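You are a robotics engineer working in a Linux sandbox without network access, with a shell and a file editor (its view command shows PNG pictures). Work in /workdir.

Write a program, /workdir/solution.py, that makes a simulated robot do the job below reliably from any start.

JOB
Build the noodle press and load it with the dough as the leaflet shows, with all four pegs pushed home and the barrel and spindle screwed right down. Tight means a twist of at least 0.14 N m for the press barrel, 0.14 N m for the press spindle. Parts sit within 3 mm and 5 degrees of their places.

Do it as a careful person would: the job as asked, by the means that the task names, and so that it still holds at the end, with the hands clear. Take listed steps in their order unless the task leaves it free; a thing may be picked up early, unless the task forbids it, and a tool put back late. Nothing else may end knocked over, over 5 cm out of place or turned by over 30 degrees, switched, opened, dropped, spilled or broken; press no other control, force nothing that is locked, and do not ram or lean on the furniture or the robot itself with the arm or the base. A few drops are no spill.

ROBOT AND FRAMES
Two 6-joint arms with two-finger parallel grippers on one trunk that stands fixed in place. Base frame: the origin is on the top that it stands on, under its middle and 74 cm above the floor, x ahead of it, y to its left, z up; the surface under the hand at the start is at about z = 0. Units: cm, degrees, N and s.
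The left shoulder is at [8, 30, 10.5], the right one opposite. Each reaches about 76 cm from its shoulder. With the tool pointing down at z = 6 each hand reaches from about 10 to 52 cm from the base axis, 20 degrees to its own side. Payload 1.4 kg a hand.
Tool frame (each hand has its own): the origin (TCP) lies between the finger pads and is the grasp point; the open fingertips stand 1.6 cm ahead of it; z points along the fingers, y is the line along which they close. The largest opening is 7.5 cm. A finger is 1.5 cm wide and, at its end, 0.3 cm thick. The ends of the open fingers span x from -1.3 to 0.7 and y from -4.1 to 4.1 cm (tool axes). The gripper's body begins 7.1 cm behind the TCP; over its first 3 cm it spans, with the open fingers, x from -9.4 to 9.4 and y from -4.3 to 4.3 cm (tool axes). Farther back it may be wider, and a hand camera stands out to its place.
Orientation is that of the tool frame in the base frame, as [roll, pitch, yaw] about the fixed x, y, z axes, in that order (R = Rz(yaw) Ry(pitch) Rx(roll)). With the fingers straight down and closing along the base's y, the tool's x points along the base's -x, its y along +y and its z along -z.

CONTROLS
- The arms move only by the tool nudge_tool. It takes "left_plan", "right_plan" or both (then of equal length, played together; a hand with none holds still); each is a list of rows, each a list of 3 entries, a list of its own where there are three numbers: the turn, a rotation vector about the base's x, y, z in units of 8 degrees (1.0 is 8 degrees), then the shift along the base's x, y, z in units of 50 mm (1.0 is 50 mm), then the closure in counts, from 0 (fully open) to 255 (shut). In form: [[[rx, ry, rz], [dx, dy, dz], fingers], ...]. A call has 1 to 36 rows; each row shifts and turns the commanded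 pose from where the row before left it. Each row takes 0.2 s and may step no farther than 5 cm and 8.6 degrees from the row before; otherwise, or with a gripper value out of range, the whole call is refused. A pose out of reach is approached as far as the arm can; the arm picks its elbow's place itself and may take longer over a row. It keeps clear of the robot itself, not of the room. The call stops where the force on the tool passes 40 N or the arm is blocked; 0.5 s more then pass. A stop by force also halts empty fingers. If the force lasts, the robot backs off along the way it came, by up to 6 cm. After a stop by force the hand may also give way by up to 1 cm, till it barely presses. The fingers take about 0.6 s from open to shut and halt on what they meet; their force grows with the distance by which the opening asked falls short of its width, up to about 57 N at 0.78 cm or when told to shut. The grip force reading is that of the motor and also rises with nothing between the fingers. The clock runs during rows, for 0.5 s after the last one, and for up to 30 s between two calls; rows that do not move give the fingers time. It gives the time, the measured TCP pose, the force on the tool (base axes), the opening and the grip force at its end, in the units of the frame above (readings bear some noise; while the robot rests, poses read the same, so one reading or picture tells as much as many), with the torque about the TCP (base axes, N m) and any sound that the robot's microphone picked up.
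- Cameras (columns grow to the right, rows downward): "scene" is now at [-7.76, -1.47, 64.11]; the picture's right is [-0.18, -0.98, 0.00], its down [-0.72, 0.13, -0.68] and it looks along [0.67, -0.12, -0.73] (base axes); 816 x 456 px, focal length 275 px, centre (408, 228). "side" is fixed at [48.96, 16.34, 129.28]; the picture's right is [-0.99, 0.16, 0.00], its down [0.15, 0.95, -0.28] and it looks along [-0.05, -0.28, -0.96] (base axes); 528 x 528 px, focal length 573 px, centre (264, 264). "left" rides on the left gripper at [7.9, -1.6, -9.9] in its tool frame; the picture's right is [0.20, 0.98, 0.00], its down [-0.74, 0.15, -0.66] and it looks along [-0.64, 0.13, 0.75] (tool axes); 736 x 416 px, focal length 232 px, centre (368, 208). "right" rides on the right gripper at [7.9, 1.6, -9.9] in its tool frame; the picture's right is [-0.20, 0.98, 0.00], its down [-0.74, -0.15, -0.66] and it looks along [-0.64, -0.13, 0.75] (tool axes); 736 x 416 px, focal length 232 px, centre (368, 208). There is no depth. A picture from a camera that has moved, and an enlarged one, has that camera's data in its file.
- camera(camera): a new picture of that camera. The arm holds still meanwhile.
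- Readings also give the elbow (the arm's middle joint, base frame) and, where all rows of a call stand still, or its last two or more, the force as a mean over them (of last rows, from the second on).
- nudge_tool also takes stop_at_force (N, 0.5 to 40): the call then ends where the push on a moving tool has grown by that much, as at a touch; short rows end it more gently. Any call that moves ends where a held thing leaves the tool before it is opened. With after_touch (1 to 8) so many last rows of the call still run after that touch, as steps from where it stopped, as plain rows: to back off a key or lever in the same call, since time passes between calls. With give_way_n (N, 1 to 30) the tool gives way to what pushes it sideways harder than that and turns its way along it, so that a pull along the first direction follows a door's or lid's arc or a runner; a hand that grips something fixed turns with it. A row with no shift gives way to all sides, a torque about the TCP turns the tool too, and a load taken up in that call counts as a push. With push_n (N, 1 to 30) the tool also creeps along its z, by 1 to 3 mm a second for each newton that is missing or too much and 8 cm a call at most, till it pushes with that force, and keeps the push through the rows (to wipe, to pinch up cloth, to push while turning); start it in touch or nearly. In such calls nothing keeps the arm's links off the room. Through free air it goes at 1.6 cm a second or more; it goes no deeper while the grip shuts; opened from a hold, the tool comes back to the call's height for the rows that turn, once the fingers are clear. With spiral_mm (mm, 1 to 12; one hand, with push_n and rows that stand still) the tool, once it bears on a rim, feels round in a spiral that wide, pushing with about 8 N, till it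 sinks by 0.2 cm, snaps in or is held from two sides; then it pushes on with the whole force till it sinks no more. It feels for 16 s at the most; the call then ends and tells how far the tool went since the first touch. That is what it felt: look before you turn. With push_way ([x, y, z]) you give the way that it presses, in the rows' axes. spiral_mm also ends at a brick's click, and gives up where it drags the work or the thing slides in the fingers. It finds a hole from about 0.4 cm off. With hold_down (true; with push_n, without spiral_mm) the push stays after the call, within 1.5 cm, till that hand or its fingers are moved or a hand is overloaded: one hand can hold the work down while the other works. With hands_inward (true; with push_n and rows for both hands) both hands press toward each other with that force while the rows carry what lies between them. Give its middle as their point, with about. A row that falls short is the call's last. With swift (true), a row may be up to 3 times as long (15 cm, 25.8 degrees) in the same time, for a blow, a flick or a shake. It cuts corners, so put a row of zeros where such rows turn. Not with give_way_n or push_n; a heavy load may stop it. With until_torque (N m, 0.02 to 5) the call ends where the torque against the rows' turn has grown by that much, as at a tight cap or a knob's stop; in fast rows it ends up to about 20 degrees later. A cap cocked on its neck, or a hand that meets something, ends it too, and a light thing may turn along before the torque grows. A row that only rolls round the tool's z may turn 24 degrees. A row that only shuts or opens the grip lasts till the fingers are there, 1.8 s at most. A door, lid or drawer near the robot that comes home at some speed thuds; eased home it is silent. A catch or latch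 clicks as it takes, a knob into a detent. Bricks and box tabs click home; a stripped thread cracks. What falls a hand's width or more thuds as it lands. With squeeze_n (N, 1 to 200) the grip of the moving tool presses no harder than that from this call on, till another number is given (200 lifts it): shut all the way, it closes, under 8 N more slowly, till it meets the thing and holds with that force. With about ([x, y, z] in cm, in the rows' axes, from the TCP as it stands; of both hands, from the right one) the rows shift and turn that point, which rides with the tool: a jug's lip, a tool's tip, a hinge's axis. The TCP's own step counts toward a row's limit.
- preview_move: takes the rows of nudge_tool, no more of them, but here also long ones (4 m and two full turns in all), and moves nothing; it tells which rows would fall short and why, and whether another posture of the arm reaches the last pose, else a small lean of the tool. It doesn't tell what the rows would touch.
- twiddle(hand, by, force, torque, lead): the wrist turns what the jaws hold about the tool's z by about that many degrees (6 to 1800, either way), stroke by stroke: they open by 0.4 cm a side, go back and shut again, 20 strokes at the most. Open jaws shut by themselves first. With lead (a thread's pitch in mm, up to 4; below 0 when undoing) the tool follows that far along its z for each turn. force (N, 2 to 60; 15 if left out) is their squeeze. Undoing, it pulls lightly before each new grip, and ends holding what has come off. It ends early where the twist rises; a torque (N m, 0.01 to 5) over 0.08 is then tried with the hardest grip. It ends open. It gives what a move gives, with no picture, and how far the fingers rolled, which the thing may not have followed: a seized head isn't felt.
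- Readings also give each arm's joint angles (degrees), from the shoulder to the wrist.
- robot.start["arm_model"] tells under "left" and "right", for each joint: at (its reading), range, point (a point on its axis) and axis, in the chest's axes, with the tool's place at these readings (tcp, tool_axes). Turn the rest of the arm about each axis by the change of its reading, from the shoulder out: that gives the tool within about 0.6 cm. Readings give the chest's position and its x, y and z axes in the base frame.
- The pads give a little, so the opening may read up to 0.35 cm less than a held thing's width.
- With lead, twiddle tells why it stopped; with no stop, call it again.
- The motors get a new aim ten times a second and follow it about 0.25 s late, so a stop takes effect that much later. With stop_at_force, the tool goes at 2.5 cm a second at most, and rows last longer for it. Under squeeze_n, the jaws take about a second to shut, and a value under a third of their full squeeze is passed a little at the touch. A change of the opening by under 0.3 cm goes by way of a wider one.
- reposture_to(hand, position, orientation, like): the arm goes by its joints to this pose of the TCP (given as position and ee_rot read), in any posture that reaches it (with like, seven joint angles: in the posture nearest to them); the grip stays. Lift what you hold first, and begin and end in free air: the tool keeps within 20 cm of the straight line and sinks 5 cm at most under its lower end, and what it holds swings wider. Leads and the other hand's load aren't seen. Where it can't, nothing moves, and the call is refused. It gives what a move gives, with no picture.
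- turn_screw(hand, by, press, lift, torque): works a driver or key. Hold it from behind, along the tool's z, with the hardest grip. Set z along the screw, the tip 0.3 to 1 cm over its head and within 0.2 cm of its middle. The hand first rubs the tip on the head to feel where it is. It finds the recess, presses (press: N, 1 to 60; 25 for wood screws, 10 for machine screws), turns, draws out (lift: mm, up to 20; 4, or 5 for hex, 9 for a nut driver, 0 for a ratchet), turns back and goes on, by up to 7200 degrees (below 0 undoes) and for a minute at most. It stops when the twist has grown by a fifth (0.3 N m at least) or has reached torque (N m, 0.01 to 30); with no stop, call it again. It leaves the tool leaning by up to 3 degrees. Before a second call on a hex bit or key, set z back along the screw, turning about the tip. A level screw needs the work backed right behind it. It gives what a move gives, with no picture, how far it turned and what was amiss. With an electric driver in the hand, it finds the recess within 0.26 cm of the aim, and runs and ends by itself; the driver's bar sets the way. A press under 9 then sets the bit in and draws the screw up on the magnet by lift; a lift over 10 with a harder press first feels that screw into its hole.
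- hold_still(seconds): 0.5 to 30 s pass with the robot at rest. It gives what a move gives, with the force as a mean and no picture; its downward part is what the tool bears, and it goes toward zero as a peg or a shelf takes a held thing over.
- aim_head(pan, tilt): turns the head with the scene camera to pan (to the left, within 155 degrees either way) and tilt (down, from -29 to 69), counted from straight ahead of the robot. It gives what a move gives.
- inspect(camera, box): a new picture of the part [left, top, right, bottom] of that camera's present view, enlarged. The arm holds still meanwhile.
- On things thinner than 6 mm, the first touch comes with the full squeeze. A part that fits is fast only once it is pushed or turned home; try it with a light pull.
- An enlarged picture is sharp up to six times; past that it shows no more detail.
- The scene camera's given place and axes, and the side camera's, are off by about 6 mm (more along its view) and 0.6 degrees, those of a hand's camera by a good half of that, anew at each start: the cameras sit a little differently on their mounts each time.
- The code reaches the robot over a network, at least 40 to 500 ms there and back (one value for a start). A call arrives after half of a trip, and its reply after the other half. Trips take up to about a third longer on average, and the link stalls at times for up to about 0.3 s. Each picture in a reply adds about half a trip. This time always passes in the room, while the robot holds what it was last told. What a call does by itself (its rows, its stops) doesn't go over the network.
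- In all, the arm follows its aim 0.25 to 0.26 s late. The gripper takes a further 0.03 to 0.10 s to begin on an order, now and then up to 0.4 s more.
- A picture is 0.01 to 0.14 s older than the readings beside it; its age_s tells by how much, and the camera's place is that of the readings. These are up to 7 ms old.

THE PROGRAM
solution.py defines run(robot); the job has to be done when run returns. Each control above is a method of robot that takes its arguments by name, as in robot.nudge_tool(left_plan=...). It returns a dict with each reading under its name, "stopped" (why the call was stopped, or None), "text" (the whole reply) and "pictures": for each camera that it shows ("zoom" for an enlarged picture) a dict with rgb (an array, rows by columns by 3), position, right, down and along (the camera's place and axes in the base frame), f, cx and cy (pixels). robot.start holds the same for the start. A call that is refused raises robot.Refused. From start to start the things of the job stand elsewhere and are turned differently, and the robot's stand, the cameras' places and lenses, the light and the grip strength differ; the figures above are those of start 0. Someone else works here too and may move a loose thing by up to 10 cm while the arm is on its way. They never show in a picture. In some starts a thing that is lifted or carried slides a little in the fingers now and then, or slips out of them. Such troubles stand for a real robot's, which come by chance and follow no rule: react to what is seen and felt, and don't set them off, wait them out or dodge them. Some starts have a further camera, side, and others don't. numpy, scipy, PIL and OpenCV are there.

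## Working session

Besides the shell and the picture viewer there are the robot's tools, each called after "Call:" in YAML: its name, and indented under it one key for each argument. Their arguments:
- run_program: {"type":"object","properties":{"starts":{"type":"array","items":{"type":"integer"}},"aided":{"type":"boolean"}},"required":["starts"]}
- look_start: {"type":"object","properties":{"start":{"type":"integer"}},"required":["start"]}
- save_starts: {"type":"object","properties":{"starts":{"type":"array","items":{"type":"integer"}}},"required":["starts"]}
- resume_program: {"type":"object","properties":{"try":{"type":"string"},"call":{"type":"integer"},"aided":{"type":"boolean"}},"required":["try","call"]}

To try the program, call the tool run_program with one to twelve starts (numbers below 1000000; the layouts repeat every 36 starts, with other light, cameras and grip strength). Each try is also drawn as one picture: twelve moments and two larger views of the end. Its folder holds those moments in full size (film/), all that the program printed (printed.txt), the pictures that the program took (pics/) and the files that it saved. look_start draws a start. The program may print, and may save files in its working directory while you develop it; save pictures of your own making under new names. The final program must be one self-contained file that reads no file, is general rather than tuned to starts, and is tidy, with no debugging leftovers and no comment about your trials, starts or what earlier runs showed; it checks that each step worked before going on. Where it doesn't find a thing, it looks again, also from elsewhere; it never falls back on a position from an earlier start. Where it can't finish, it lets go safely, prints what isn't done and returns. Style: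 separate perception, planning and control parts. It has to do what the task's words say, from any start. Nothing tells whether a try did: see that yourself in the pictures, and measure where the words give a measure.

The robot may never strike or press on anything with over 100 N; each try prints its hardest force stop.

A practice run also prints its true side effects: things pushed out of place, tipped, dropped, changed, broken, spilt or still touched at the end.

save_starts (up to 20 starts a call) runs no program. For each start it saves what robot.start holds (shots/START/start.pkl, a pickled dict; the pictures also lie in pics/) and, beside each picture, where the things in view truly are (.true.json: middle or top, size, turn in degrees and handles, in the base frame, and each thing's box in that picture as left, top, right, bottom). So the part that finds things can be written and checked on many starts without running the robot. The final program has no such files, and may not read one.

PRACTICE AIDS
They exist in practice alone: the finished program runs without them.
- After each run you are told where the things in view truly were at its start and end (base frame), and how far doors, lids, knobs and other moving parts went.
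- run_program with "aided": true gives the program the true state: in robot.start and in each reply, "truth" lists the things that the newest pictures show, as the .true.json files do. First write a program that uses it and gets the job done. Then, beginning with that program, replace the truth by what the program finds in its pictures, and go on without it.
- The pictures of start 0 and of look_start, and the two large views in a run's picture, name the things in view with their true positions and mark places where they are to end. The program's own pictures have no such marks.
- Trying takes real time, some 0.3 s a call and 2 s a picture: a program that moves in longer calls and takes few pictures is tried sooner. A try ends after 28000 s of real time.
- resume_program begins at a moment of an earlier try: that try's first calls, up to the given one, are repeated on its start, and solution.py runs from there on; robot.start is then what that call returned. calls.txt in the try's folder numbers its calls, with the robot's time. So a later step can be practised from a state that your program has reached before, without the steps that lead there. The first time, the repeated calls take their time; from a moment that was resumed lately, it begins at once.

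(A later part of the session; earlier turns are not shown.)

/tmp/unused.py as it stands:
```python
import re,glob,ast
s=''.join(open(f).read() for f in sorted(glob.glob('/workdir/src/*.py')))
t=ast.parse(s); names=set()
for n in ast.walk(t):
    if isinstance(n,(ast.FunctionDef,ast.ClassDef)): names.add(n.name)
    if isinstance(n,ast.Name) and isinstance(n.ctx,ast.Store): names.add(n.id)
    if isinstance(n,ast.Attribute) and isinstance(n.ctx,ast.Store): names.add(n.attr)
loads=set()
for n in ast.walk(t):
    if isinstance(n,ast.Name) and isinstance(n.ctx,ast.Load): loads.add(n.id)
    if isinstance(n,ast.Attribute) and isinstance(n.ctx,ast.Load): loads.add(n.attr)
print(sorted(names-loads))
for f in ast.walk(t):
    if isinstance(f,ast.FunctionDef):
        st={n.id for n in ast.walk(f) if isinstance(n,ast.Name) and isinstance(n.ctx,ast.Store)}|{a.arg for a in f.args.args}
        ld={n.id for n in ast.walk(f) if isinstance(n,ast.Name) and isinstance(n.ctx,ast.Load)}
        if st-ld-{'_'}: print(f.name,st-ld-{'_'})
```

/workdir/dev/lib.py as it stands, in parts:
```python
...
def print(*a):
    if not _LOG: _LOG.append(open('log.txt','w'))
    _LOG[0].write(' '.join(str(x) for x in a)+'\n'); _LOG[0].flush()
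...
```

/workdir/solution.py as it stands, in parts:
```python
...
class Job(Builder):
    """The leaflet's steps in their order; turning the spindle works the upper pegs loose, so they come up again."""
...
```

Call:
resume_program:
  try: "058_start64"
  call: 479

```text
start 64: the program ran to its end; ended at 1467 s after 219 calls; force stops 0; side effects: none; picture: runs/060_start64/film.png
truly, at the start (base frame, cm): press base middle [31.2, 14.2, 1.6], turned -43.0 degrees; press post middle [49.1, 48.8, 13.3], turned -102.0 degrees; press post middle [47.3, 40.0, 13.3], turned -102.0 degrees; steel bowl middle [46.7, -12.0, 2.7], turned -90.0 degrees; press bed middle [38.9, 46.3, 1.8], turned -102.0 degrees; noodle die middle [11.0, -2.6, 0.8], turned 3.0 degrees; rice dough middle [33.5, -25.4, 1.9], turned -32.0 degrees; press plunger middle [36.8, -18.5, 2.9], turned 120.0 degrees; press beam middle [26.3, 48.8, 1.5], turned 87.0 degrees; press peg middle [28.7, -17.8, 1.4], turned -90.0 degrees; press peg middle [24.9, -26.4, 1.4], turned 71.0 degrees; press peg middle [13.1, -10.3, 0.9], turned 23.0 degrees; press peg middle [5.8, -16.2, 0.9], turned 118.0 degrees; press barrel middle [37.3, -11.0, 3.6], turned -95.0 degrees; press spindle middle [48.3, -22.1, 4.4], turned -19.0 degrees; frame tray middle [37.4, 46.6, 1.4], turned -102.0 degrees
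truly, at the end (base frame, cm): press base middle [34.8, 10.4, 1.6], turned -75.0 degrees; press post middle [36.8, 2.7, 13.4], turned -75.0 degrees; press post middle [32.8, 18.2, 13.4], turned -76.0 degrees; steel bowl middle [34.8, 10.4, 5.0], turned -29.0 degrees; press bed middle [34.8, 10.4, 10.1], turned -76.0 degrees; press plunger middle [34.8, 10.5, 17.5], turned -172.0 degrees; press beam middle [34.8, 10.4, 22.4], turned -76.0 degrees; press peg middle [32.8, 18.3, 11.5], turned -77.0 degrees; press peg middle [36.8, 2.6, 11.5], turned 104.0 degrees; press peg middle [36.8, 2.7, 24.3], turned 105.0 degrees; press peg middle [32.7, 18.2, 24.3], turned -76.0 degrees; press barrel middle [34.8, 10.4, 13.7], turned -53.0 degrees; press spindle middle [34.8, 10.4, 24.2], turned -77.0 degrees; frame tray middle [37.4, 46.7, 1.4], turned -102.0 degrees; red napkin middle [23.2, -65.8, 1.7], its own corners [[16.4, -57.9, 0.1], [16.1, -73.2, 0.1], [29.9, -70.7, 0.1], [28.1, -56.9, 0.3]], 28% lying open; blue napkin middle [42.2, -65.8, 1.5], its own corners [[39.3, -56.8, 2.6], [34.8, -72.7, 0.1], [49.2, -70.4, 0.1], [49.4, -56.1, 0.1]], 29% lying open
DONE
```

```bash
cd /workdir; cut -c1-230 runs/060_start64/log.txt | grep -E "MISHAP|PLAN|TEXT|STATE|DONE" | head -40
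```

```text
#482 t987  PLAN left peg (4.30 -16.04 -0.02 y117.6 t0.0) cost 11.9 grip 29 w0.9 tool tilt 22 head -39 put (13.00 -14.00 0.00 y160.0 t0.0) cpu 0.7
#502 t1031  PLAN left peg (13.00 -14.00 0.00 y160.0 t0.0) cost 1.4 grip 15 w1.6 tool tilt 47 head -110 put None cpu 0.0
#525 t1072 STATE s12 real 94 rss 156
#541 t1110 STATE t12 real 128 rss 169
#541 t1110  PLAN right spindle (47.22 -21.77 0.41 y-18.1 t0.1) cost 2.2 grip 18 w6.0 tool tilt 64 head 72 put None cpu 0.0
#564 t1150 STATE s13 real 177 rss 175
#671 t1405 STATE t13 real 536 rss 197
#683 t1433 STATE t11 real 563 rss 197
#696 t1460 STATE t12 real 593 rss 197
#698 t1467 DONE
```

```bash
cd /workdir; export OMP_NUM_THREADS=1; cat src/*.py > solution.py; cp -r src /tmp/src_061; python -c "
import importlib.util,sys
s=importlib.util.spec_from_file_location('sol','/workdir/solution.py'); m=importlib.util.module_from_spec(s); s.loader.exec_module(m); print(m.run, m.Job.TRIES)"; awk 'length>120' solution.py | wc -l; python /tmp/unused.py 2>&1 | tail; grep -nE "open\(['\"]|pickle|log\(|start [0-9]|TODO|debug" solution.py | head; cat src/90_run.py; rm -rf __pycache__
```

```text
<function run at 0x7f23897bdf80> 13
0
['_', 'run']
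1025:        blur = 0.7 * 1.6 ** max(0, round(np.log(max(blur, 0.7) / 0.7) / np.log(1.6)))
1033:        level = max(0, round(np.log(max(cell, 1)) / np.log(1.6)))
1263:# Mean and spread of log(red / green), log(green / blue) and log(green), against the grey of the table.
1285:        self.logs = np.log(cv2.GaussianBlur(view.rgb, (0, 0), 0.8).astype(np.float32) + 4)


def run(robot):
    job = Job(robot)
    try:
        job.build()
        print('The press is built and loaded.')
    except Exception as trouble:      # whatever has ended the job, the hands still have to let go
        print('Giving up: %s.' % trouble)
        print('Not done: %s.' % ', '.join(dict.fromkeys(seat.name for seat in job.steps_left)))
    job.withdraw()
```

Call:
run_program:
  starts: [100,101,102,103,104,105,106,107,108,109]

```text
start 100: the program ran to its end; ended at 1304 s after 676 calls; force stops 0; side effects: none; picture: runs/061_start100/film.png
truly, at the start (base frame, cm): press base middle [31.2, 14.2, 1.6], turned -43.0 degrees; press post middle [49.1, 48.8, 13.3], turned -102.0 degrees; press post middle [47.3, 40.0, 13.3], turned -102.0 degrees; steel bowl middle [46.7, -12.0, 2.7], turned -90.0 degrees; press bed middle [38.9, 46.3, 1.8], turned -102.0 degrees; noodle die middle [11.0, -2.6, 0.8], turned 3.0 degrees; rice dough middle [33.5, -25.4, 1.9], turned -32.0 degrees; press plunger middle [36.8, -18.5, 2.9], turned 120.0 degrees; press beam middle [26.3, 48.8, 1.5], turned 87.0 degrees; press peg middle [28.7, -17.8, 1.4], turned -90.0 degrees; press peg middle [24.9, -26.4, 1.4], turned 71.0 degrees; press peg middle [13.1, -10.3, 0.9], turned 23.0 degrees; press peg middle [5.8, -16.2, 0.9], turned 118.0 degrees; press barrel middle [37.3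, -11.0, 3.6], turned -95.0 degrees; press spindle middle [48.3, -22.1, 4.4], turned -19.0 degrees; fittings tray middle [37.2, -17.5, 1.6], turned -90.0 degrees
truly, at the end (base frame, cm): press base middle [32.8, 10.6, 1.6], turned -76.0 degrees; press post middle [34.7, 2.8, 13.4], turned -76.0 degrees; press post middle [31.0, 18.4, 13.4], turned -77.0 degrees; steel bowl middle [32.8, 10.5, 5.0], turned -28.0 degrees; press bed middle [32.9, 10.6, 10.1], turned -77.0 degrees; noodle die middle [32.8, 10.6, 11.6], turned -125.0 degrees; rice dough middle [32.7, 10.5, 13.7], turned -77.0 degrees; press plunger middle [32.8, 10.6, 17.5], turned -174.0 degrees; press beam middle [32.9, 10.6, 22.4], turned -77.0 degrees; press peg middle [31.0, 18.5, 11.5], turned -77.0 degrees; press peg middle [34.7, 2.7, 11.5], turned 103.0 degrees; press peg middle [34.7, 2.8, 24.3], turned 104.0 degrees; press peg middle [31.0, 18.5, 24.3], turned -76.0 degrees; press barrel middle [32.9, 10.6, 13.7], turned -154.0 degrees; press spindle middle [32.9, 10.6, 24.2], turned 102.0 degrees; frame tray middle [37.4, 46.7, 1.4], turned -102.0 degrees
The press is built and loaded.

start 101: the program ran to its end; ended at 1450 s after 749 calls; force stops 0; side effects: none; picture: runs/061_start101/film.png
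truly, at the start (base frame, cm): press base middle [53.1, 20.7, 1.6], turned 46.0 degrees; press post middle [50.7, 57.0, 13.3], turned -96.0 degrees; press post middle [49.7, 48.1, 13.3], turned -96.0 degrees; steel bowl middle [26.3, -34.9, 2.2], turned 50.0 degrees; press bed middle [40.7, 53.5, 1.8], turned -96.0 degrees; noodle die middle [27.0, 18.1, 0.8], turned -133.0 degrees; rice dough middle [33.9, -19.7, 1.9], turned -103.0 degrees; press plunger middle [35.3, -0.2, 2.4], turned -166.0 degrees; press beam middle [31.8, 54.4, 1.5], turned -96.0 degrees; press peg middle [28.1, -10.6, 1.4], turned 112.0 degrees; press peg middle [28.7, -23.7, 1.4], turned 90.0 degrees; press peg middle [24.4, -16.7, 1.4], turned -117.0 degrees; press peg middle [23.7, -23.7, 1.4], turned 90.0 degrees; press barrel middle [43.2, -13.3, 3.6], turned 42.0 degrees; press spindle middle [47.6, -32.1, 3.9], turned -127.0 degrees; fittings tray middle [37.2, -17.5, 1.6], turned -90.0 degrees
truly, at the end (base frame, cm): press base middle [32.9, 11.1, 1.6], turned 104.0 degrees; press post middle [31.0, 18.9, 13.4], turned -77.0 degrees; press post middle [34.8, 3.3, 13.4], turned -76.0 degrees; steel bowl middle [32.9, 11.1, 5.0], turned 179.0 degrees; press bed middle [32.9, 11.1, 10.1], turned -76.0 degrees; noodle die middle [32.9, 11.1, 11.6], turned -145.0 degrees; rice dough middle [32.8, 10.9, 13.7], turned -155.0 degrees; press plunger middle [33.0, 11.1, 17.5], turned -124.0 degrees; press beam middle [32.9, 11.1, 22.4], turned 104.0 degrees; press peg middle [34.9, 3.3, 11.5], turned 104.0 degrees; press peg middle [31.0, 18.9, 11.5], turned -77.0 degrees; press peg middle [31.0, 18.9, 24.3], turned -77.0 degrees; press peg middle [34.8, 3.3, 24.3], turned 104.0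 degrees; press barrel middle [32.9, 11.1, 13.7], turned 69.0 degrees; press spindle middle [32.9, 11.1, 24.2], turned -77.0 degrees; frame tray middle [39.3, 53.7, 1.4], turned -96.0 degrees
The press is built and loaded.

start 102: the program ran to its end; ended at 1700 s after 758 calls; force stops 0; side effects: none; picture: runs/061_start102/film.png
truly, at the start (base frame, cm): press base middle [26.8, -3.7, 1.6], turned -26.0 degrees; press post middle [48.6, 34.4, 13.3], turned -98.0 degrees; press post middle [47.3, 25.5, 13.3], turned -98.0 degrees; steel bowl middle [46.7, -32.0, 2.7], turned -90.0 degrees; press bed middle [38.6, 31.3, 1.8], turned -98.0 degrees; noodle die middle [45.4, -9.9, 0.8], turned -100.0 degrees; rice dough middle [43.2, -55.2, 1.4], turned -98.0 degrees; press plunger middle [51.1, -1.8, 2.4], turned 98.0 degrees; press beam middle [29.7, 32.6, 1.5], turned -98.0 degrees; press peg middle [25.4, -43.1, 1.4], turned -120.0 degrees; press peg middle [29.3, -59.9, 0.9], turned -18.0 degrees; press peg middle [23.1, -36.4, 1.4], turned -63.0 degrees; press peg middle [12.3, -46.9, 0.9], turned 172.0 degrees; press barrel middle [33.2, -39.3, 3.6], turned 77.0 degrees; press spindle middle [42.5, -46.9, 4.4], turned 1.0 degrees; fittings tray middle [37.2, -37.5, 1.6], turned -90.0 degrees
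truly, at the end (base frame, cm): press base middle [34.1, 0.8, 1.6], turned -100.0 degrees; press post middle [32.6, -7.1, 13.4], turned -100.0 degrees; press post middle [35.5, 8.7, 13.4], turned -101.0 degrees; steel bowl middle [34.0, 0.8, 5.0], turned -23.0 degrees; press bed middle [34.1, 0.8, 10.1], turned -101.0 degrees; noodle die middle [34.0, 0.8, 11.6], turned -159.0 degrees; rice dough middle [33.8, 0.7, 13.7], turned -104.0 degrees; press plunger middle [33.9, 0.8, 17.5], turned 30.0 degrees; press beam middle [34.1, 0.8, 22.4], turned 79.0 degrees; press peg middle [35.5, 8.7, 11.5], turned -101.0 degrees; press peg middle [32.6, -7.1, 11.5], turned 80.0 degrees; press peg middle [35.5, 8.7, 24.3], turned -101.0 degrees; press peg middle [32.6, -7.1, 24.3], turned 80.0 degrees; press barrel middle [34.1, 0.8, 13.7], turned 142.0 degrees; press spindle middle [34.1, 0.8, 24.2], turned 72.0 degrees; fittings tray middle [37.2, -37.5, 1.6], turned -90.0 degrees
The press is built and loaded.

start 103: the program ran to its end; ended at 1443 s after 718 calls; force stops 0; side effects: none; picture: runs/061_start103/film.png
truly, at the start (base frame, cm): press base middle [25.8, 21.6, 1.6], turned 86.0 degrees; press post middle [43.8, 53.6, 13.3], turned -101.0 degrees; press post middle [42.1, 44.8, 13.3], turned -101.0 degrees; steel bowl middle [40.4, -4.9, 2.7], turned 4.0 degrees; press bed middle [33.7, 51.0, 1.8], turned -101.0 degrees; noodle die middle [28.0, -30.5, 0.8], turned -88.0 degrees; rice dough middle [33.1, -22.7, 1.9], turned -75.0 degrees; press plunger middle [13.3, 14.8, 2.4], turned -83.0 degrees; press beam middle [24.8, 52.7, 1.5], turned -101.0 degrees; press peg middle [22.1, -9.5, 1.4], turned 75.0 degrees; press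 peg middle [26.5, -21.4, 1.4], turned -115.0 degrees; press peg middle [18.9, -15.4, 1.4], turned 167.0 degrees; press peg middle [2.1, -11.5, 0.9], turned -178.0 degrees; press barrel middle [30.1, -9.4, 3.6], turned -61.0 degrees; press spindle middle [38.6, -30.6, 3.9], turned 143.0 degrees; fittings tray middle [32.2, -12.5, 1.6], turned -90.0 degrees
truly, at the end (base frame, cm): press base middle [34.5, 13.7, 1.6], turned 108.0 degrees; press post middle [32.1, 21.3, 13.4], turned -72.0 degrees; press post middle [36.9, 6.0, 13.4], turned -72.0 degrees; steel bowl middle [34.5, 13.7, 5.0], turned 13.0 degrees; press bed middle [34.5, 13.7, 10.1], turned -73.0 degrees; noodle die middle [34.6, 13.7, 11.6], turned -136.0 degrees; rice dough middle [34.5, 13.7, 13.7], turned 33.0 degrees; press plunger middle [34.6, 13.6, 17.5], turned -161.0 degrees; press beam middle [34.5, 13.7, 22.4], turned 108.0 degrees; press peg middle [36.9, 6.0, 11.5], turned 108.0 degrees; press peg middle [37.0, 6.0, 24.3], turned 108.0 degrees; press peg middle [32.1, 21.4, 11.5], turned -73.0 degrees; press peg middle [32.0, 21.4, 24.3], turned -72.0 degrees; press barrel middle [34.5, 13.7, 13.7], turned 13.0 degrees; press spindle middle [34.5, 13.7, 24.2], turned 111.0 degrees; frame tray middle [32.2, 51.3, 1.4], turned -101.0 degrees
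The press is built and loaded.

start 104: the program ran to its end; ended at 1481 s after 693 calls; force stops 0; side effects: none; picture: runs/061_start104/film.png
truly, at the start (base frame, cm): press base middle [31.2, -6.0, 1.6], turned -35.0 degrees; press post middle [52.5, 35.3, 13.3], turned -98.0 degrees; press post middle [51.2, 26.4, 13.3], turned -98.0 degrees; steel bowl middle [46.5, -33.4, 2.7], turned -87.0 degrees; press bed middle [42.4, 32.2, 1.8], turned -98.0 degrees; noodle die middle [49.6, -4.4, 0.8], turned -177.0 degrees; rice dough middle [34.8, -54.1, 1.4], turned 139.0 degrees; press plunger middle [41.5, -46.2, 2.9], turned -125.0 degrees; press beam middle [33.5, 33.6, 1.5], turned -98.0 degrees; press peg middle [29.2, -35.1, 1.4], turned -44.0 degrees; press peg middle [28.0, -47.7, 1.4], turned 131.0 degrees; press peg middle [12.2, -35.5, 0.9], turned -99.0 degrees; press peg middle [16.7, -49.1, 0.9], turned -72.0 degrees; press barrel middle [35.7, -37.5, 3.6], turned -90.0 degrees; press spindle middle [48.4, -56.0, 3.9], turned -49.0 degrees; frame tray middle [40.9, 32.5, 1.4], turned -98.0 degrees
truly, at the end (base frame, cm): press base middle [33.5, 0.5, 1.6], turned -81.0 degrees; press post middle [34.7, -7.4, 13.4], turned -81.0 degrees; press post middle [32.2, 8.4, 13.4], turned -82.0 degrees; steel bowl middle [33.4, 0.4, 5.0], turned 12.0 degrees; press bed middle [33.4, 0.5, 10.1], turned -81.0 degrees; noodle die middle [33.4, 0.5, 11.6], turned 120.0 degrees; rice dough middle [33.5, 0.5, 13.7], turned -116.0 degrees; press plunger middle [33.4, 0.5, 17.5], turned -103.0 degrees; press beam middle [33.5, 0.5, 22.4], turned 99.0 degrees; press peg middle [34.7, -7.5, 11.5], turned 99.0 degrees; press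 peg middle [34.8, -7.4, 24.3], turned 99.0 degrees; press peg middle [32.3, 8.5, 24.3], turned -82.0 degrees; press peg middle [32.2, 8.5, 11.5], turned -80.0 degrees; press barrel middle [33.4, 0.5, 13.7], turned -11.0 degrees; press spindle middle [33.5, 0.5, 24.2], turned 98.0 degrees; fittings tray middle [37.2, -37.5, 1.6], turned -90.0 degrees
The press is built and loaded.

start 105: the program ran to its end; ended at 1862 s after 753 calls; force stops 0; side effects: none; picture: runs/061_start105/film.png
truly, at the start (base frame, cm): press base middle [17.7, 16.1, 1.6], turned -4.0 degrees; press post middle [46.9, 43.6, 13.3], turned -95.0 degrees; press post middle [46.1, 34.6, 13.3], turned -95.0 degrees; steel bowl middle [39.3, -7.2, 2.2], turned -63.0 degrees; press bed middle [37.0, 39.9, 1.8], turned -95.0 degrees; noodle die middle [23.1, -35.1, 1.3], turned 47.0 degrees; rice dough middle [33.7, -37.4, 1.9], turned 167.0 degrees; press plunger middle [21.4, -0.9, 2.4], turned -154.0 degrees; press beam middle [28.1, 40.7, 1.5], turned -95.0 degrees; press peg middle [28.7, -27.8, 1.4], turned -90.0 degrees; press peg middle [40.8, -50.0, 0.9], turned 56.0 degrees; press peg middle [23.7, -27.8, 1.4], turned -90.0 degrees; press peg middle [22.7, -45.5, 0.9], turned -54.0 degrees; press barrel middle [34.2, -29.0, 3.6], turned -28.0 degrees; press spindle middle [44.3, -35.4, 4.4], turned 125.0 degrees; fittings tray middle [37.2, -27.5, 1.6], turned -90.0 degrees
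truly, at the end (base frame, cm): press base middle [33.8, 0.8, 1.6], turned -98.0 degrees; press post middle [32.6, -7.1, 13.4], turned -98.0 degrees; press post middle [34.9, 8.7, 13.4], turned -99.0 degrees; steel bowl middle [33.8, 0.8, 5.0], turned 8.0 degrees; press bed middle [33.8, 0.8, 10.1], turned -99.0 degrees; noodle die middle [33.8, 0.8, 11.6], turned 27.0 degrees; rice dough middle [33.6, 0.7, 13.7], turned -98.0 degrees; press plunger middle [33.8, 0.9, 17.5], turned -84.0 degrees; press beam middle [33.7, 0.8, 22.4], turned 82.0 degrees; press peg middle [34.9, 8.7, 24.3], turned -99.0 degrees; press peg middle [32.6, -7.2, 11.5], turned 82.0 degrees; press peg middle [35.0, 8.8, 11.5], turned -99.0 degrees; press peg middle [32.5, -7.1, 24.3], turned 82.0 degrees; press barrel middle [33.8, 0.8, 13.7], turned -91.0 degrees; press spindle middle [33.7, 0.8, 24.2], turned -101.0 degrees; frame tray middle [35.5, 40.0, 1.4], turned -95.0 degrees
Taking stock: stopped in row 14 (left hand): the held thing left the tool; the commanded pose is now the measured one.
Taking stock: stopped in row 24 (right hand): the held thing left the tool; the commanded pose is now the measured one.
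The press is built and loaded.

start 106: the program ran to its end; ended at 1411 s after 729 calls; force stops 0; side effects: none; picture: runs/061_start106/film.png
truly, at the start (base frame, cm): press base middle [29.3, 18.1, 1.6], turned 24.0 degrees; press post middle [46.4, 49.5, 13.3], turned -94.0 degrees; press post middle [45.8, 40.5, 13.3], turned -94.0 degrees; steel bowl middle [30.3, -13.4, 2.7], turned 169.0 degrees; press bed middle [36.7, 45.6, 1.8], turned -94.0 degrees; noodle die middle [25.4, 3.3, 0.8], turned 137.0 degrees; rice dough middle [32.5, -28.5, 1.9], turned -162.0 degrees; press plunger middle [43.2, -16.8, 2.9], turned 175.0 degrees; press beam middle [27.7, 46.2, 1.5], turned -94.0 degrees; press peg middle [23.7, -22.8, 1.4], turned -90.0 degrees; press peg middle [20.2, -41.1, 0.9], turned -143.0 degrees; press peg middle [8.2, -14.3, 0.9], turned -22.0 degrees; press peg middle [18.1, -24.7, 1.4], turned -48.0 degrees; press barrel middle [30.7, -22.5, 3.6], turned -90.0 degrees; press spindle middle [33.4, -41.7, 3.9], turned 115.0 degrees; frame tray middle [35.2, 45.7, 1.4], turned -94.0 degrees
truly, at the end (base frame, cm): press base middle [35.3, 7.9, 1.6], turned -80.0 degrees; press post middle [33.9, 15.8, 13.4], turned -81.0 degrees; press post middle [36.6, 0.0, 13.4], turned -80.0 degrees; steel bowl middle [35.2, 7.9, 5.0], turned -129.0 degrees; press bed middle [35.3, 7.9, 10.1], turned -81.0 degrees; noodle die middle [35.2, 8.0, 11.6], turned -95.0 degrees; rice dough middle [35.1, 7.7, 13.7], turned 155.0 degrees; press plunger middle [35.1, 7.8, 17.5], turned -139.0 degrees; press beam middle [35.3, 7.9, 22.4], turned 99.0 degrees; press peg middle [33.9, 15.9, 11.5], turned -81.0 degrees; press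 peg middle [36.6, -0.1, 11.5], turned 99.0 degrees; press peg middle [34.0, 15.8, 24.3], turned -81.0 degrees; press peg middle [36.6, -0.1, 24.3], turned 100.0 degrees; press barrel middle [35.3, 7.9, 13.7], turned -2.0 degrees; press spindle middle [35.3, 7.9, 24.2], turned -78.0 degrees; frame tray middle [35.2, 45.7, 1.4], turned -94.0 degrees
The press is built and loaded.

start 107: the program ran to its end; ended at 1875 s after 773 calls; force stops 0; side effects: none; picture: runs/061_start107/film.png
truly, at the start (base frame, cm): press base middle [55.2, 20.1, 1.6], turned 91.0 degrees; press post middle [49.5, 52.9, 13.3], turned -98.0 degrees; press post middle [48.3, 44.0, 13.3], turned -98.0 degrees; steel bowl middle [46.7, -12.0, 2.7], turned -90.0 degrees; press bed middle [39.5, 49.7, 1.8], turned -98.0 degrees; noodle die middle [36.0, -37.0, 0.8], turned -148.0 degrees; rice dough middle [34.4, -26.7, 1.9], turned 106.0 degrees; press plunger middle [27.1, 11.5, 2.4], turned -8.0 degrees; press beam middle [30.5, 50.9, 1.5], turned -98.0 degrees; press peg middle [28.8, -15.7, 1.4], turned -131.0 degrees; press peg middle [27.4, -27.0, 1.4], turned -68.0 degrees; press peg middle [11.7, -9.1, 0.9], turned -23.0 degrees; press peg middle [23.7, -23.7, 1.4], turned 90.0 degrees; press barrel middle [36.8, -19.9, 3.6], turned 105.0 degrees; press spindle middle [48.3, -38.7, 3.9], turned 96.0 degrees; fittings tray middle [37.2, -17.5, 1.6], turned -90.0 degrees
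truly, at the end (base frame, cm): press base middle [34.6, 10.7, 1.6], turned 105.0 degrees; press post middle [32.7, 18.5, 13.4], turned -76.0 degrees; press post middle [36.6, 3.0, 13.4], turned -76.0 degrees; steel bowl middle [34.6, 10.7, 5.0], turned -31.0 degrees; press bed middle [34.6, 10.7, 10.1], turned -76.0 degrees; noodle die middle [34.7, 10.7, 11.6], turned -166.0 degrees; rice dough middle [34.5, 10.7, 13.7], turned 63.0 degrees; press plunger middle [34.7, 10.8, 17.5], turned 123.0 degrees; press beam middle [34.6, 10.7, 22.4], turned 104.0 degrees; press peg middle [36.6, 2.8, 11.5], turned 107.0 degrees; press peg middle [32.6, 18.5, 24.3], turned -76.0 degrees; press peg middle [32.7, 18.5, 11.5], turned -76.0 degrees; press peg middle [36.7, 2.9, 24.3], turned 104.0 degrees; press barrel middle [34.6, 10.7, 13.7], turned 161.0 degrees; press spindle middle [34.6, 10.7, 24.2], turned 104.0 degrees; frame tray middle [38.0, 49.9, 1.4], turned -98.0 degrees
The press is built and loaded.

start 108: the program ran to its end; ended at 4123 s after 1714 calls; force stops 0; side effects: np bowl is still touched; picture: runs/061_start108/film.png
truly, at the start (base frame, cm): press base middle [55.2, -8.8, 1.6], turned 91.0 degrees; press post middle [48.8, 22.8, 13.3], turned -94.0 degrees; press post middle [48.2, 13.8, 13.3], turned -94.0 degrees; steel bowl middle [46.7, -42.0, 2.7], turned -90.0 degrees; press bed middle [39.0, 19.0, 1.8], turned -94.0 degrees; noodle die middle [47.9, -24.3, 0.8], turned 87.0 degrees; rice dough middle [33.8, -54.2, 1.9], turned 6.0 degrees; press plunger middle [24.0, -25.1, 2.4], turned -163.0 degrees; press beam middle [31.8, 18.9, 1.5], turned -92.0 degrees; press peg middle [28.2, -43.5, 1.4], turned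 52.0 degrees; press peg middle [24.2, -50.4, 1.4], turned 31.0 degrees; press peg middle [14.5, -35.8, 0.9], turned 85.0 degrees; press peg middle [12.8, -56.0, 0.9], turned 31.0 degrees; press barrel middle [37.9, -44.9, 3.6], turned -89.0 degrees; press spindle middle [47.7, -65.7, 3.9], turned -16.0 degrees; frame tray middle [37.5, 19.1, 1.4], turned -94.0 degrees
truly, at the end (base frame, cm): press base middle [12.5, -17.4, 1.6], turned -18.0 degrees; press post middle [4.8, -14.9, 13.4], turned 162.0 degrees; press post middle [20.0, -19.8, 13.4], turned 162.0 degrees; steel bowl middle [12.7, -17.3, 5.2], turned -67.0 degrees; press bed middle [12.4, -17.3, 10.1], turned 162.0 degrees; noodle die middle [47.9, -24.3, 0.8], turned 87.0 degrees; rice dough middle [32.7, -58.5, 1.9], turned 5.0 degrees; press plunger middle [18.6, -28.2, 2.4], turned -55.0 degrees; press beam middle [31.6, 19.6, 1.5], turned -89.0 degrees; press peg middle [27.3, -47.6, 1.4], turned 51.0 degrees; press peg middle [23.2, -54.5, 1.4], turned 30.0 degrees; press peg middle [14.5, -35.8, 0.9], turned 85.0 degrees; press peg middle [12.8, -56.0, 0.9], turned 31.0 degrees; press barrel middle [37.0, -49.2, 3.6], turned -90.0 degrees; press spindle middle [47.7, -65.8, 3.9], turned -16.0 degrees; fittings tray middle [36.3, -51.9, 1.6], turned -91.0 degrees
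Taking stock: the post is not as it was.
Taking stock: the post is not as it was.
Taking stock: the bed is not found.
Taking stock: the fingers shut to 0.0 cm on the bed.
Taking stock: the bed is not found.
Taking stock: the bed is not found.
Taking stock: the fingers shut to 0.0 cm on the bed.
Taking stock: the bed is not where it was.
Taking stock: the bed is not where it was.
Taking stock: the bed is not where it was.
Taking stock: the bed is not where it was.
Taking stock: the bed is not as it was.
Taking stock: the peg is not where it seemed to be.
Taking stock: no arm can take the peg and bring it to its place.
Taking stock: no arm can take the peg and bring it to its place.
Taking stock: no arm can take the peg and bring it to its place.
Taking stock: no arm can take the peg and bring it to its place.
Taking stock: no arm can take the peg and bring it to its place.
Taking stock: no arm can take the peg and bring it to its place.
Taking stock: no arm can take the peg and bring it to its place.
Taking stock: no arm can take the peg and bring it to its place.
Taking stock: no arm can take the peg and bring it to its place.
Taking stock: no arm can take the peg and bring it to its place.
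Taking stock: the base is not found.
Taking stock: no arm can take the peg and bring it to its place.
Giving up: no arm can take the peg and bring it to its place.
Not done: first lower peg, second lower peg, die, barrel, dough, plunger, beam, first upper peg, second upper peg, spindle.

start 109: the program ran to its end; ended at 1461 s after 695 calls; force stops 0; side effects: none; picture: runs/061_start109/film.png
truly, at the start (base frame, cm): press base middle [17.2, 13.3, 1.6], turned 174.0 degrees; press post middle [53.9, 57.1, 13.3], turned -88.0 degrees; press post middle [54.2, 48.1, 13.3], turned -88.0 degrees; steel bowl middle [52.0, 23.6, 2.2], turned 31.0 degrees; press bed middle [44.6, 52.3, 1.8], turned -88.0 degrees; noodle die middle [46.7, -37.9, 0.8], turned -79.0 degrees; rice dough middle [32.9, -24.2, 1.9], turned 102.0 degrees; press plunger middle [47.0, -11.1, 2.9], turned -157.0 degrees; press beam middle [31.9, 51.5, 1.5], turned -78.0 degrees; press peg middle [28.7, -17.8, 1.4], turned -90.0 degrees; press peg middle [28.7, -23.7, 1.4], turned 90.0 degrees; press peg middle [12.3, -10.3, 0.9], turned -156.0 degrees; press peg middle [10.2, -16.3, 0.9], turned 82.0 degrees; press barrel middle [37.3, -16.2, 3.6], turned -178.0 degrees; press spindle middle [44.7, -25.9, 4.4], turned -94.0 degrees; fittings tray middle [37.2, -17.5, 1.6], turned -90.0 degrees
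truly, at the end (base frame, cm): press base middle [33.5, 10.3, 1.6], turned 104.0 degrees; press post middle [35.4, 2.5, 13.4], turned -76.0 degrees; press post middle [31.6, 18.0, 13.4], turned -77.0 degrees; steel bowl middle [33.5, 10.3, 5.0], turned -80.0 degrees; press bed middle [33.5, 10.2, 10.1], turned -77.0 degrees; noodle die middle [33.4, 10.2, 11.6], turned -2.0 degrees; rice dough middle [33.4, 10.1, 13.7], turned 42.0 degrees; press plunger middle [33.6, 10.3, 17.5], turned -117.0 degrees; press beam middle [33.5, 10.2, 22.4], turned 103.0 degrees; press peg middle [31.6, 18.1, 11.5], turned -77.0 degrees; press peg middle [35.4, 2.4, 11.5], turned 104.0 degrees; press peg middle [35.4, 2.4, 24.3], turned 104.0 degrees; press peg middle [31.6, 18.1, 24.3], turned -76.0 degrees; press barrel middle [33.5, 10.2, 13.7], turned -131.0 degrees; press spindle middle [33.5, 10.2, 24.2], turned -72.0 degrees; frame tray middle [43.1, 52.3, 1.4], turned -88.0 degrees
Taking stock: stopped in row 7 (left hand): the held thing left the tool; the commanded pose is now the measured one.
The press is built and loaded.
```

View /workdir/runs/061_start108/film.png

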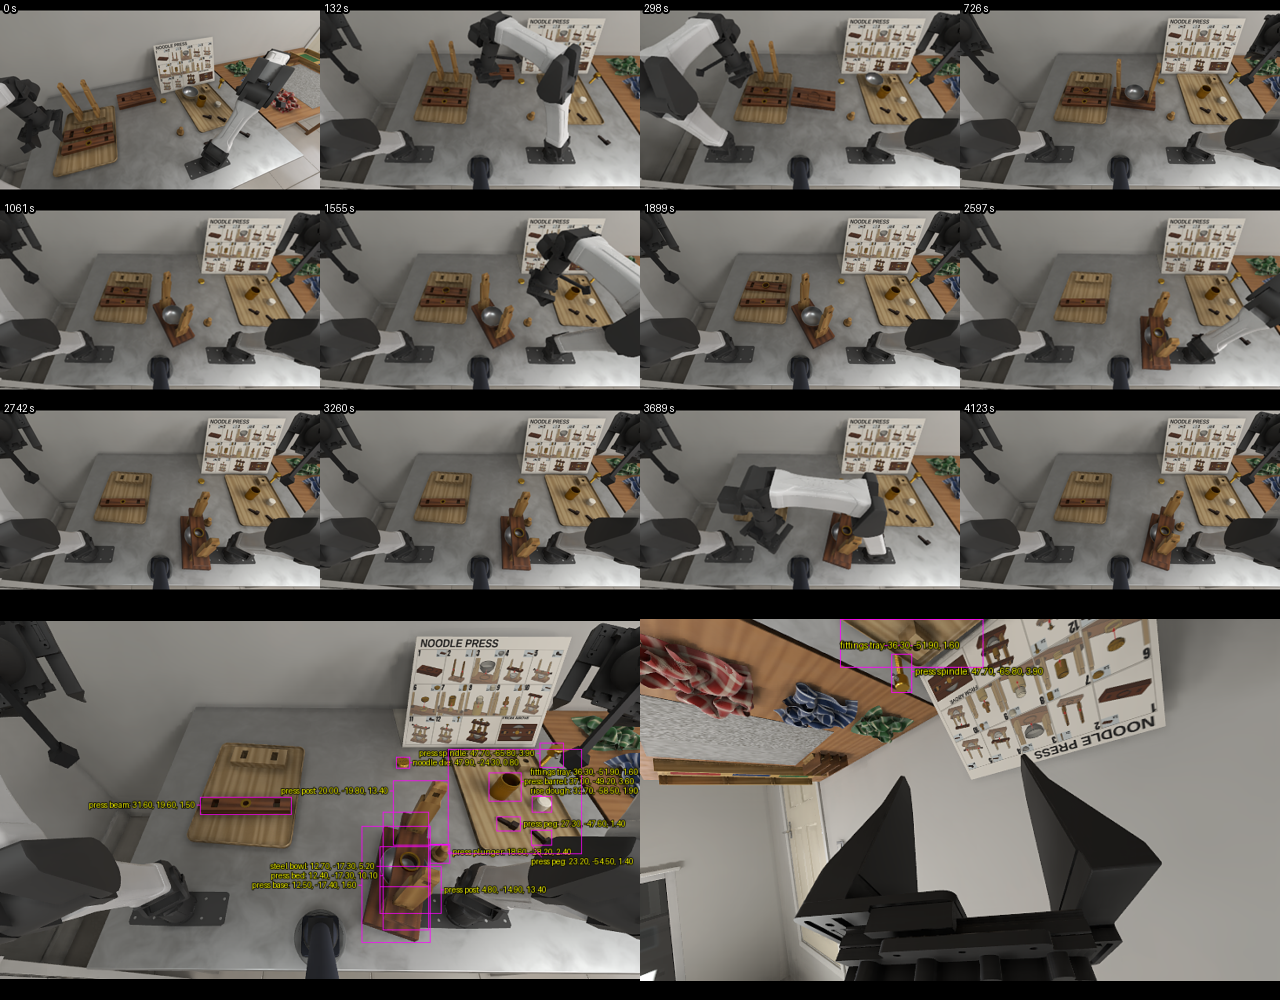

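```bash
cd /workdir; ls runs/061_start108/pics | grep -v json | wc -l; ls runs/061_start108/pics | grep -v json | head -150 | tr '\n' ' '; ls runs/061_start108/film; cat dev/mont.py; ls runs | grep -E "start(0|36|72)$"
```

```text
844
000_left.png 000_right.png 000_scene.png 000_side.png 010_scene.png 011_zoom.png 012_zoom.png 013_zoom.png 014_zoom.png 015_zoom.png 016_zoom.png 017_zoom.png 018_zoom.png 019_zoom.png 022_left.png 023_left.png 025_left.png 028_left.png 030_left.png 034_right.png 035_right.png 038_right.png 041_right.png 043_right.png 046_right.png 049_right.png 051_right.png 056_left.png 059_left.png 063_right.png 066_right.png 068_right.png 071_right.png 073_right.png 076_right.png 078_right.png 082_right.png 086_left.png 090_left.png 092_left.png 097_right.png 099_right.png 1000_zoom.png 1017_left.png 101_right.png 1020_right.png 1021_zoom.png 1024_scene.png 1025_zoom.png 1026_zoom.png 1027_zoom.png 1028_zoom.png 1029_zoom.png 1030_zoom.png 1031_zoom.png 1032_zoom.png 1033_zoom.png 1035_right.png 1037_right.png 1039_right.png 1042_left.png 1044_left.png 1047_right.png 1049_right.png 1051_right.png 1054_right.png 1056_right.png 1058_right.png 1060_right.png 1061_zoom.png 1063_right.png 1064_zoom.png 1066_right.png 1067_zoom.png 1069_right.png 1070_zoom.png 1073_scene.png 1074_zoom.png 1075_zoom.png 1076_zoom.png 1077_zoom.png 1078_zoom.png 1079_zoom.png 1080_zoom.png 1081_zoom.png 1082_zoom.png 1084_right.png 1086_right.png 1088_right.png 1091_left.png 1093_left.png 1096_right.png 1098_right.png 1100_right.png 1103_right.png 1105_right.png 1107_right.png 1109_right.png 1112_right.png 1115_left.png 1117_left.png 1120_right.png 1121_zoom.png 1123_right.png 1124_zoom.png 1126_right.png 1127_zoom.png 1130_right.png 1131_zoom.png 1134_scene.png 1135_zoom.png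 1136_zoom.png 1137_zoom.png 1138_zoom.png 1139_zoom.png 1140_zoom.png 1141_zoom.png 1142_zoom.png 1143_zoom.png 1145_right.png 1147_right.png 1149_right.png 1152_left.png 1154_left.png 1157_right.png 1159_right.png 1161_right.png 1164_right.png 1166_right.png 1168_right.png 1170_right.png 1173_right.png 1176_left.png 1178_left.png 117_right.png 1181_right.png 1182_zoom.png 1184_right.png 1185_zoom.png 1187_right.png 1188_zoom.png 1190_right.png 1191_zoom.png 1195_scene.png 1196_zoom.png 1197_zoom.png 1198_zoom.png 1199_zoom.png 1200_zoom.png 1201_zoom.png 00_0s.png
01_132s.png
02_298s.png
03_726s.png
04_1061s.png
05_1555s.png
06_1899s.png
07_2597s.png
08_2742s.png
09_3260s.png
10_3689s.png
11_4123s.png
import sys,glob
from PIL import Image, ImageDraw
run=sys.argv[1]; nums=[int(a) for a in sys.argv[2:]]
fs=[]
for n in nums:
    fs+=sorted(glob.glob('runs/%s/pics/%03d_*.png'%(run,n)))
W,H=500,340; cols=3
im=Image.new('RGB',(W*cols,H*((len(fs)+cols-1)//cols)))
for i,f in enumerate(fs):
    p=Image.open(f).convert('RGB'); p.thumbnail((W,H)); ImageDraw.Draw(p).text((3,3),f.split('/')[-1],fill=(255,0,0)); im.paste(p,(W*(i%cols),H*(i//cols)))
im.save('pics/a.jpg',quality=88)
036_start0
039_start0
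043_start0
052_start36
```

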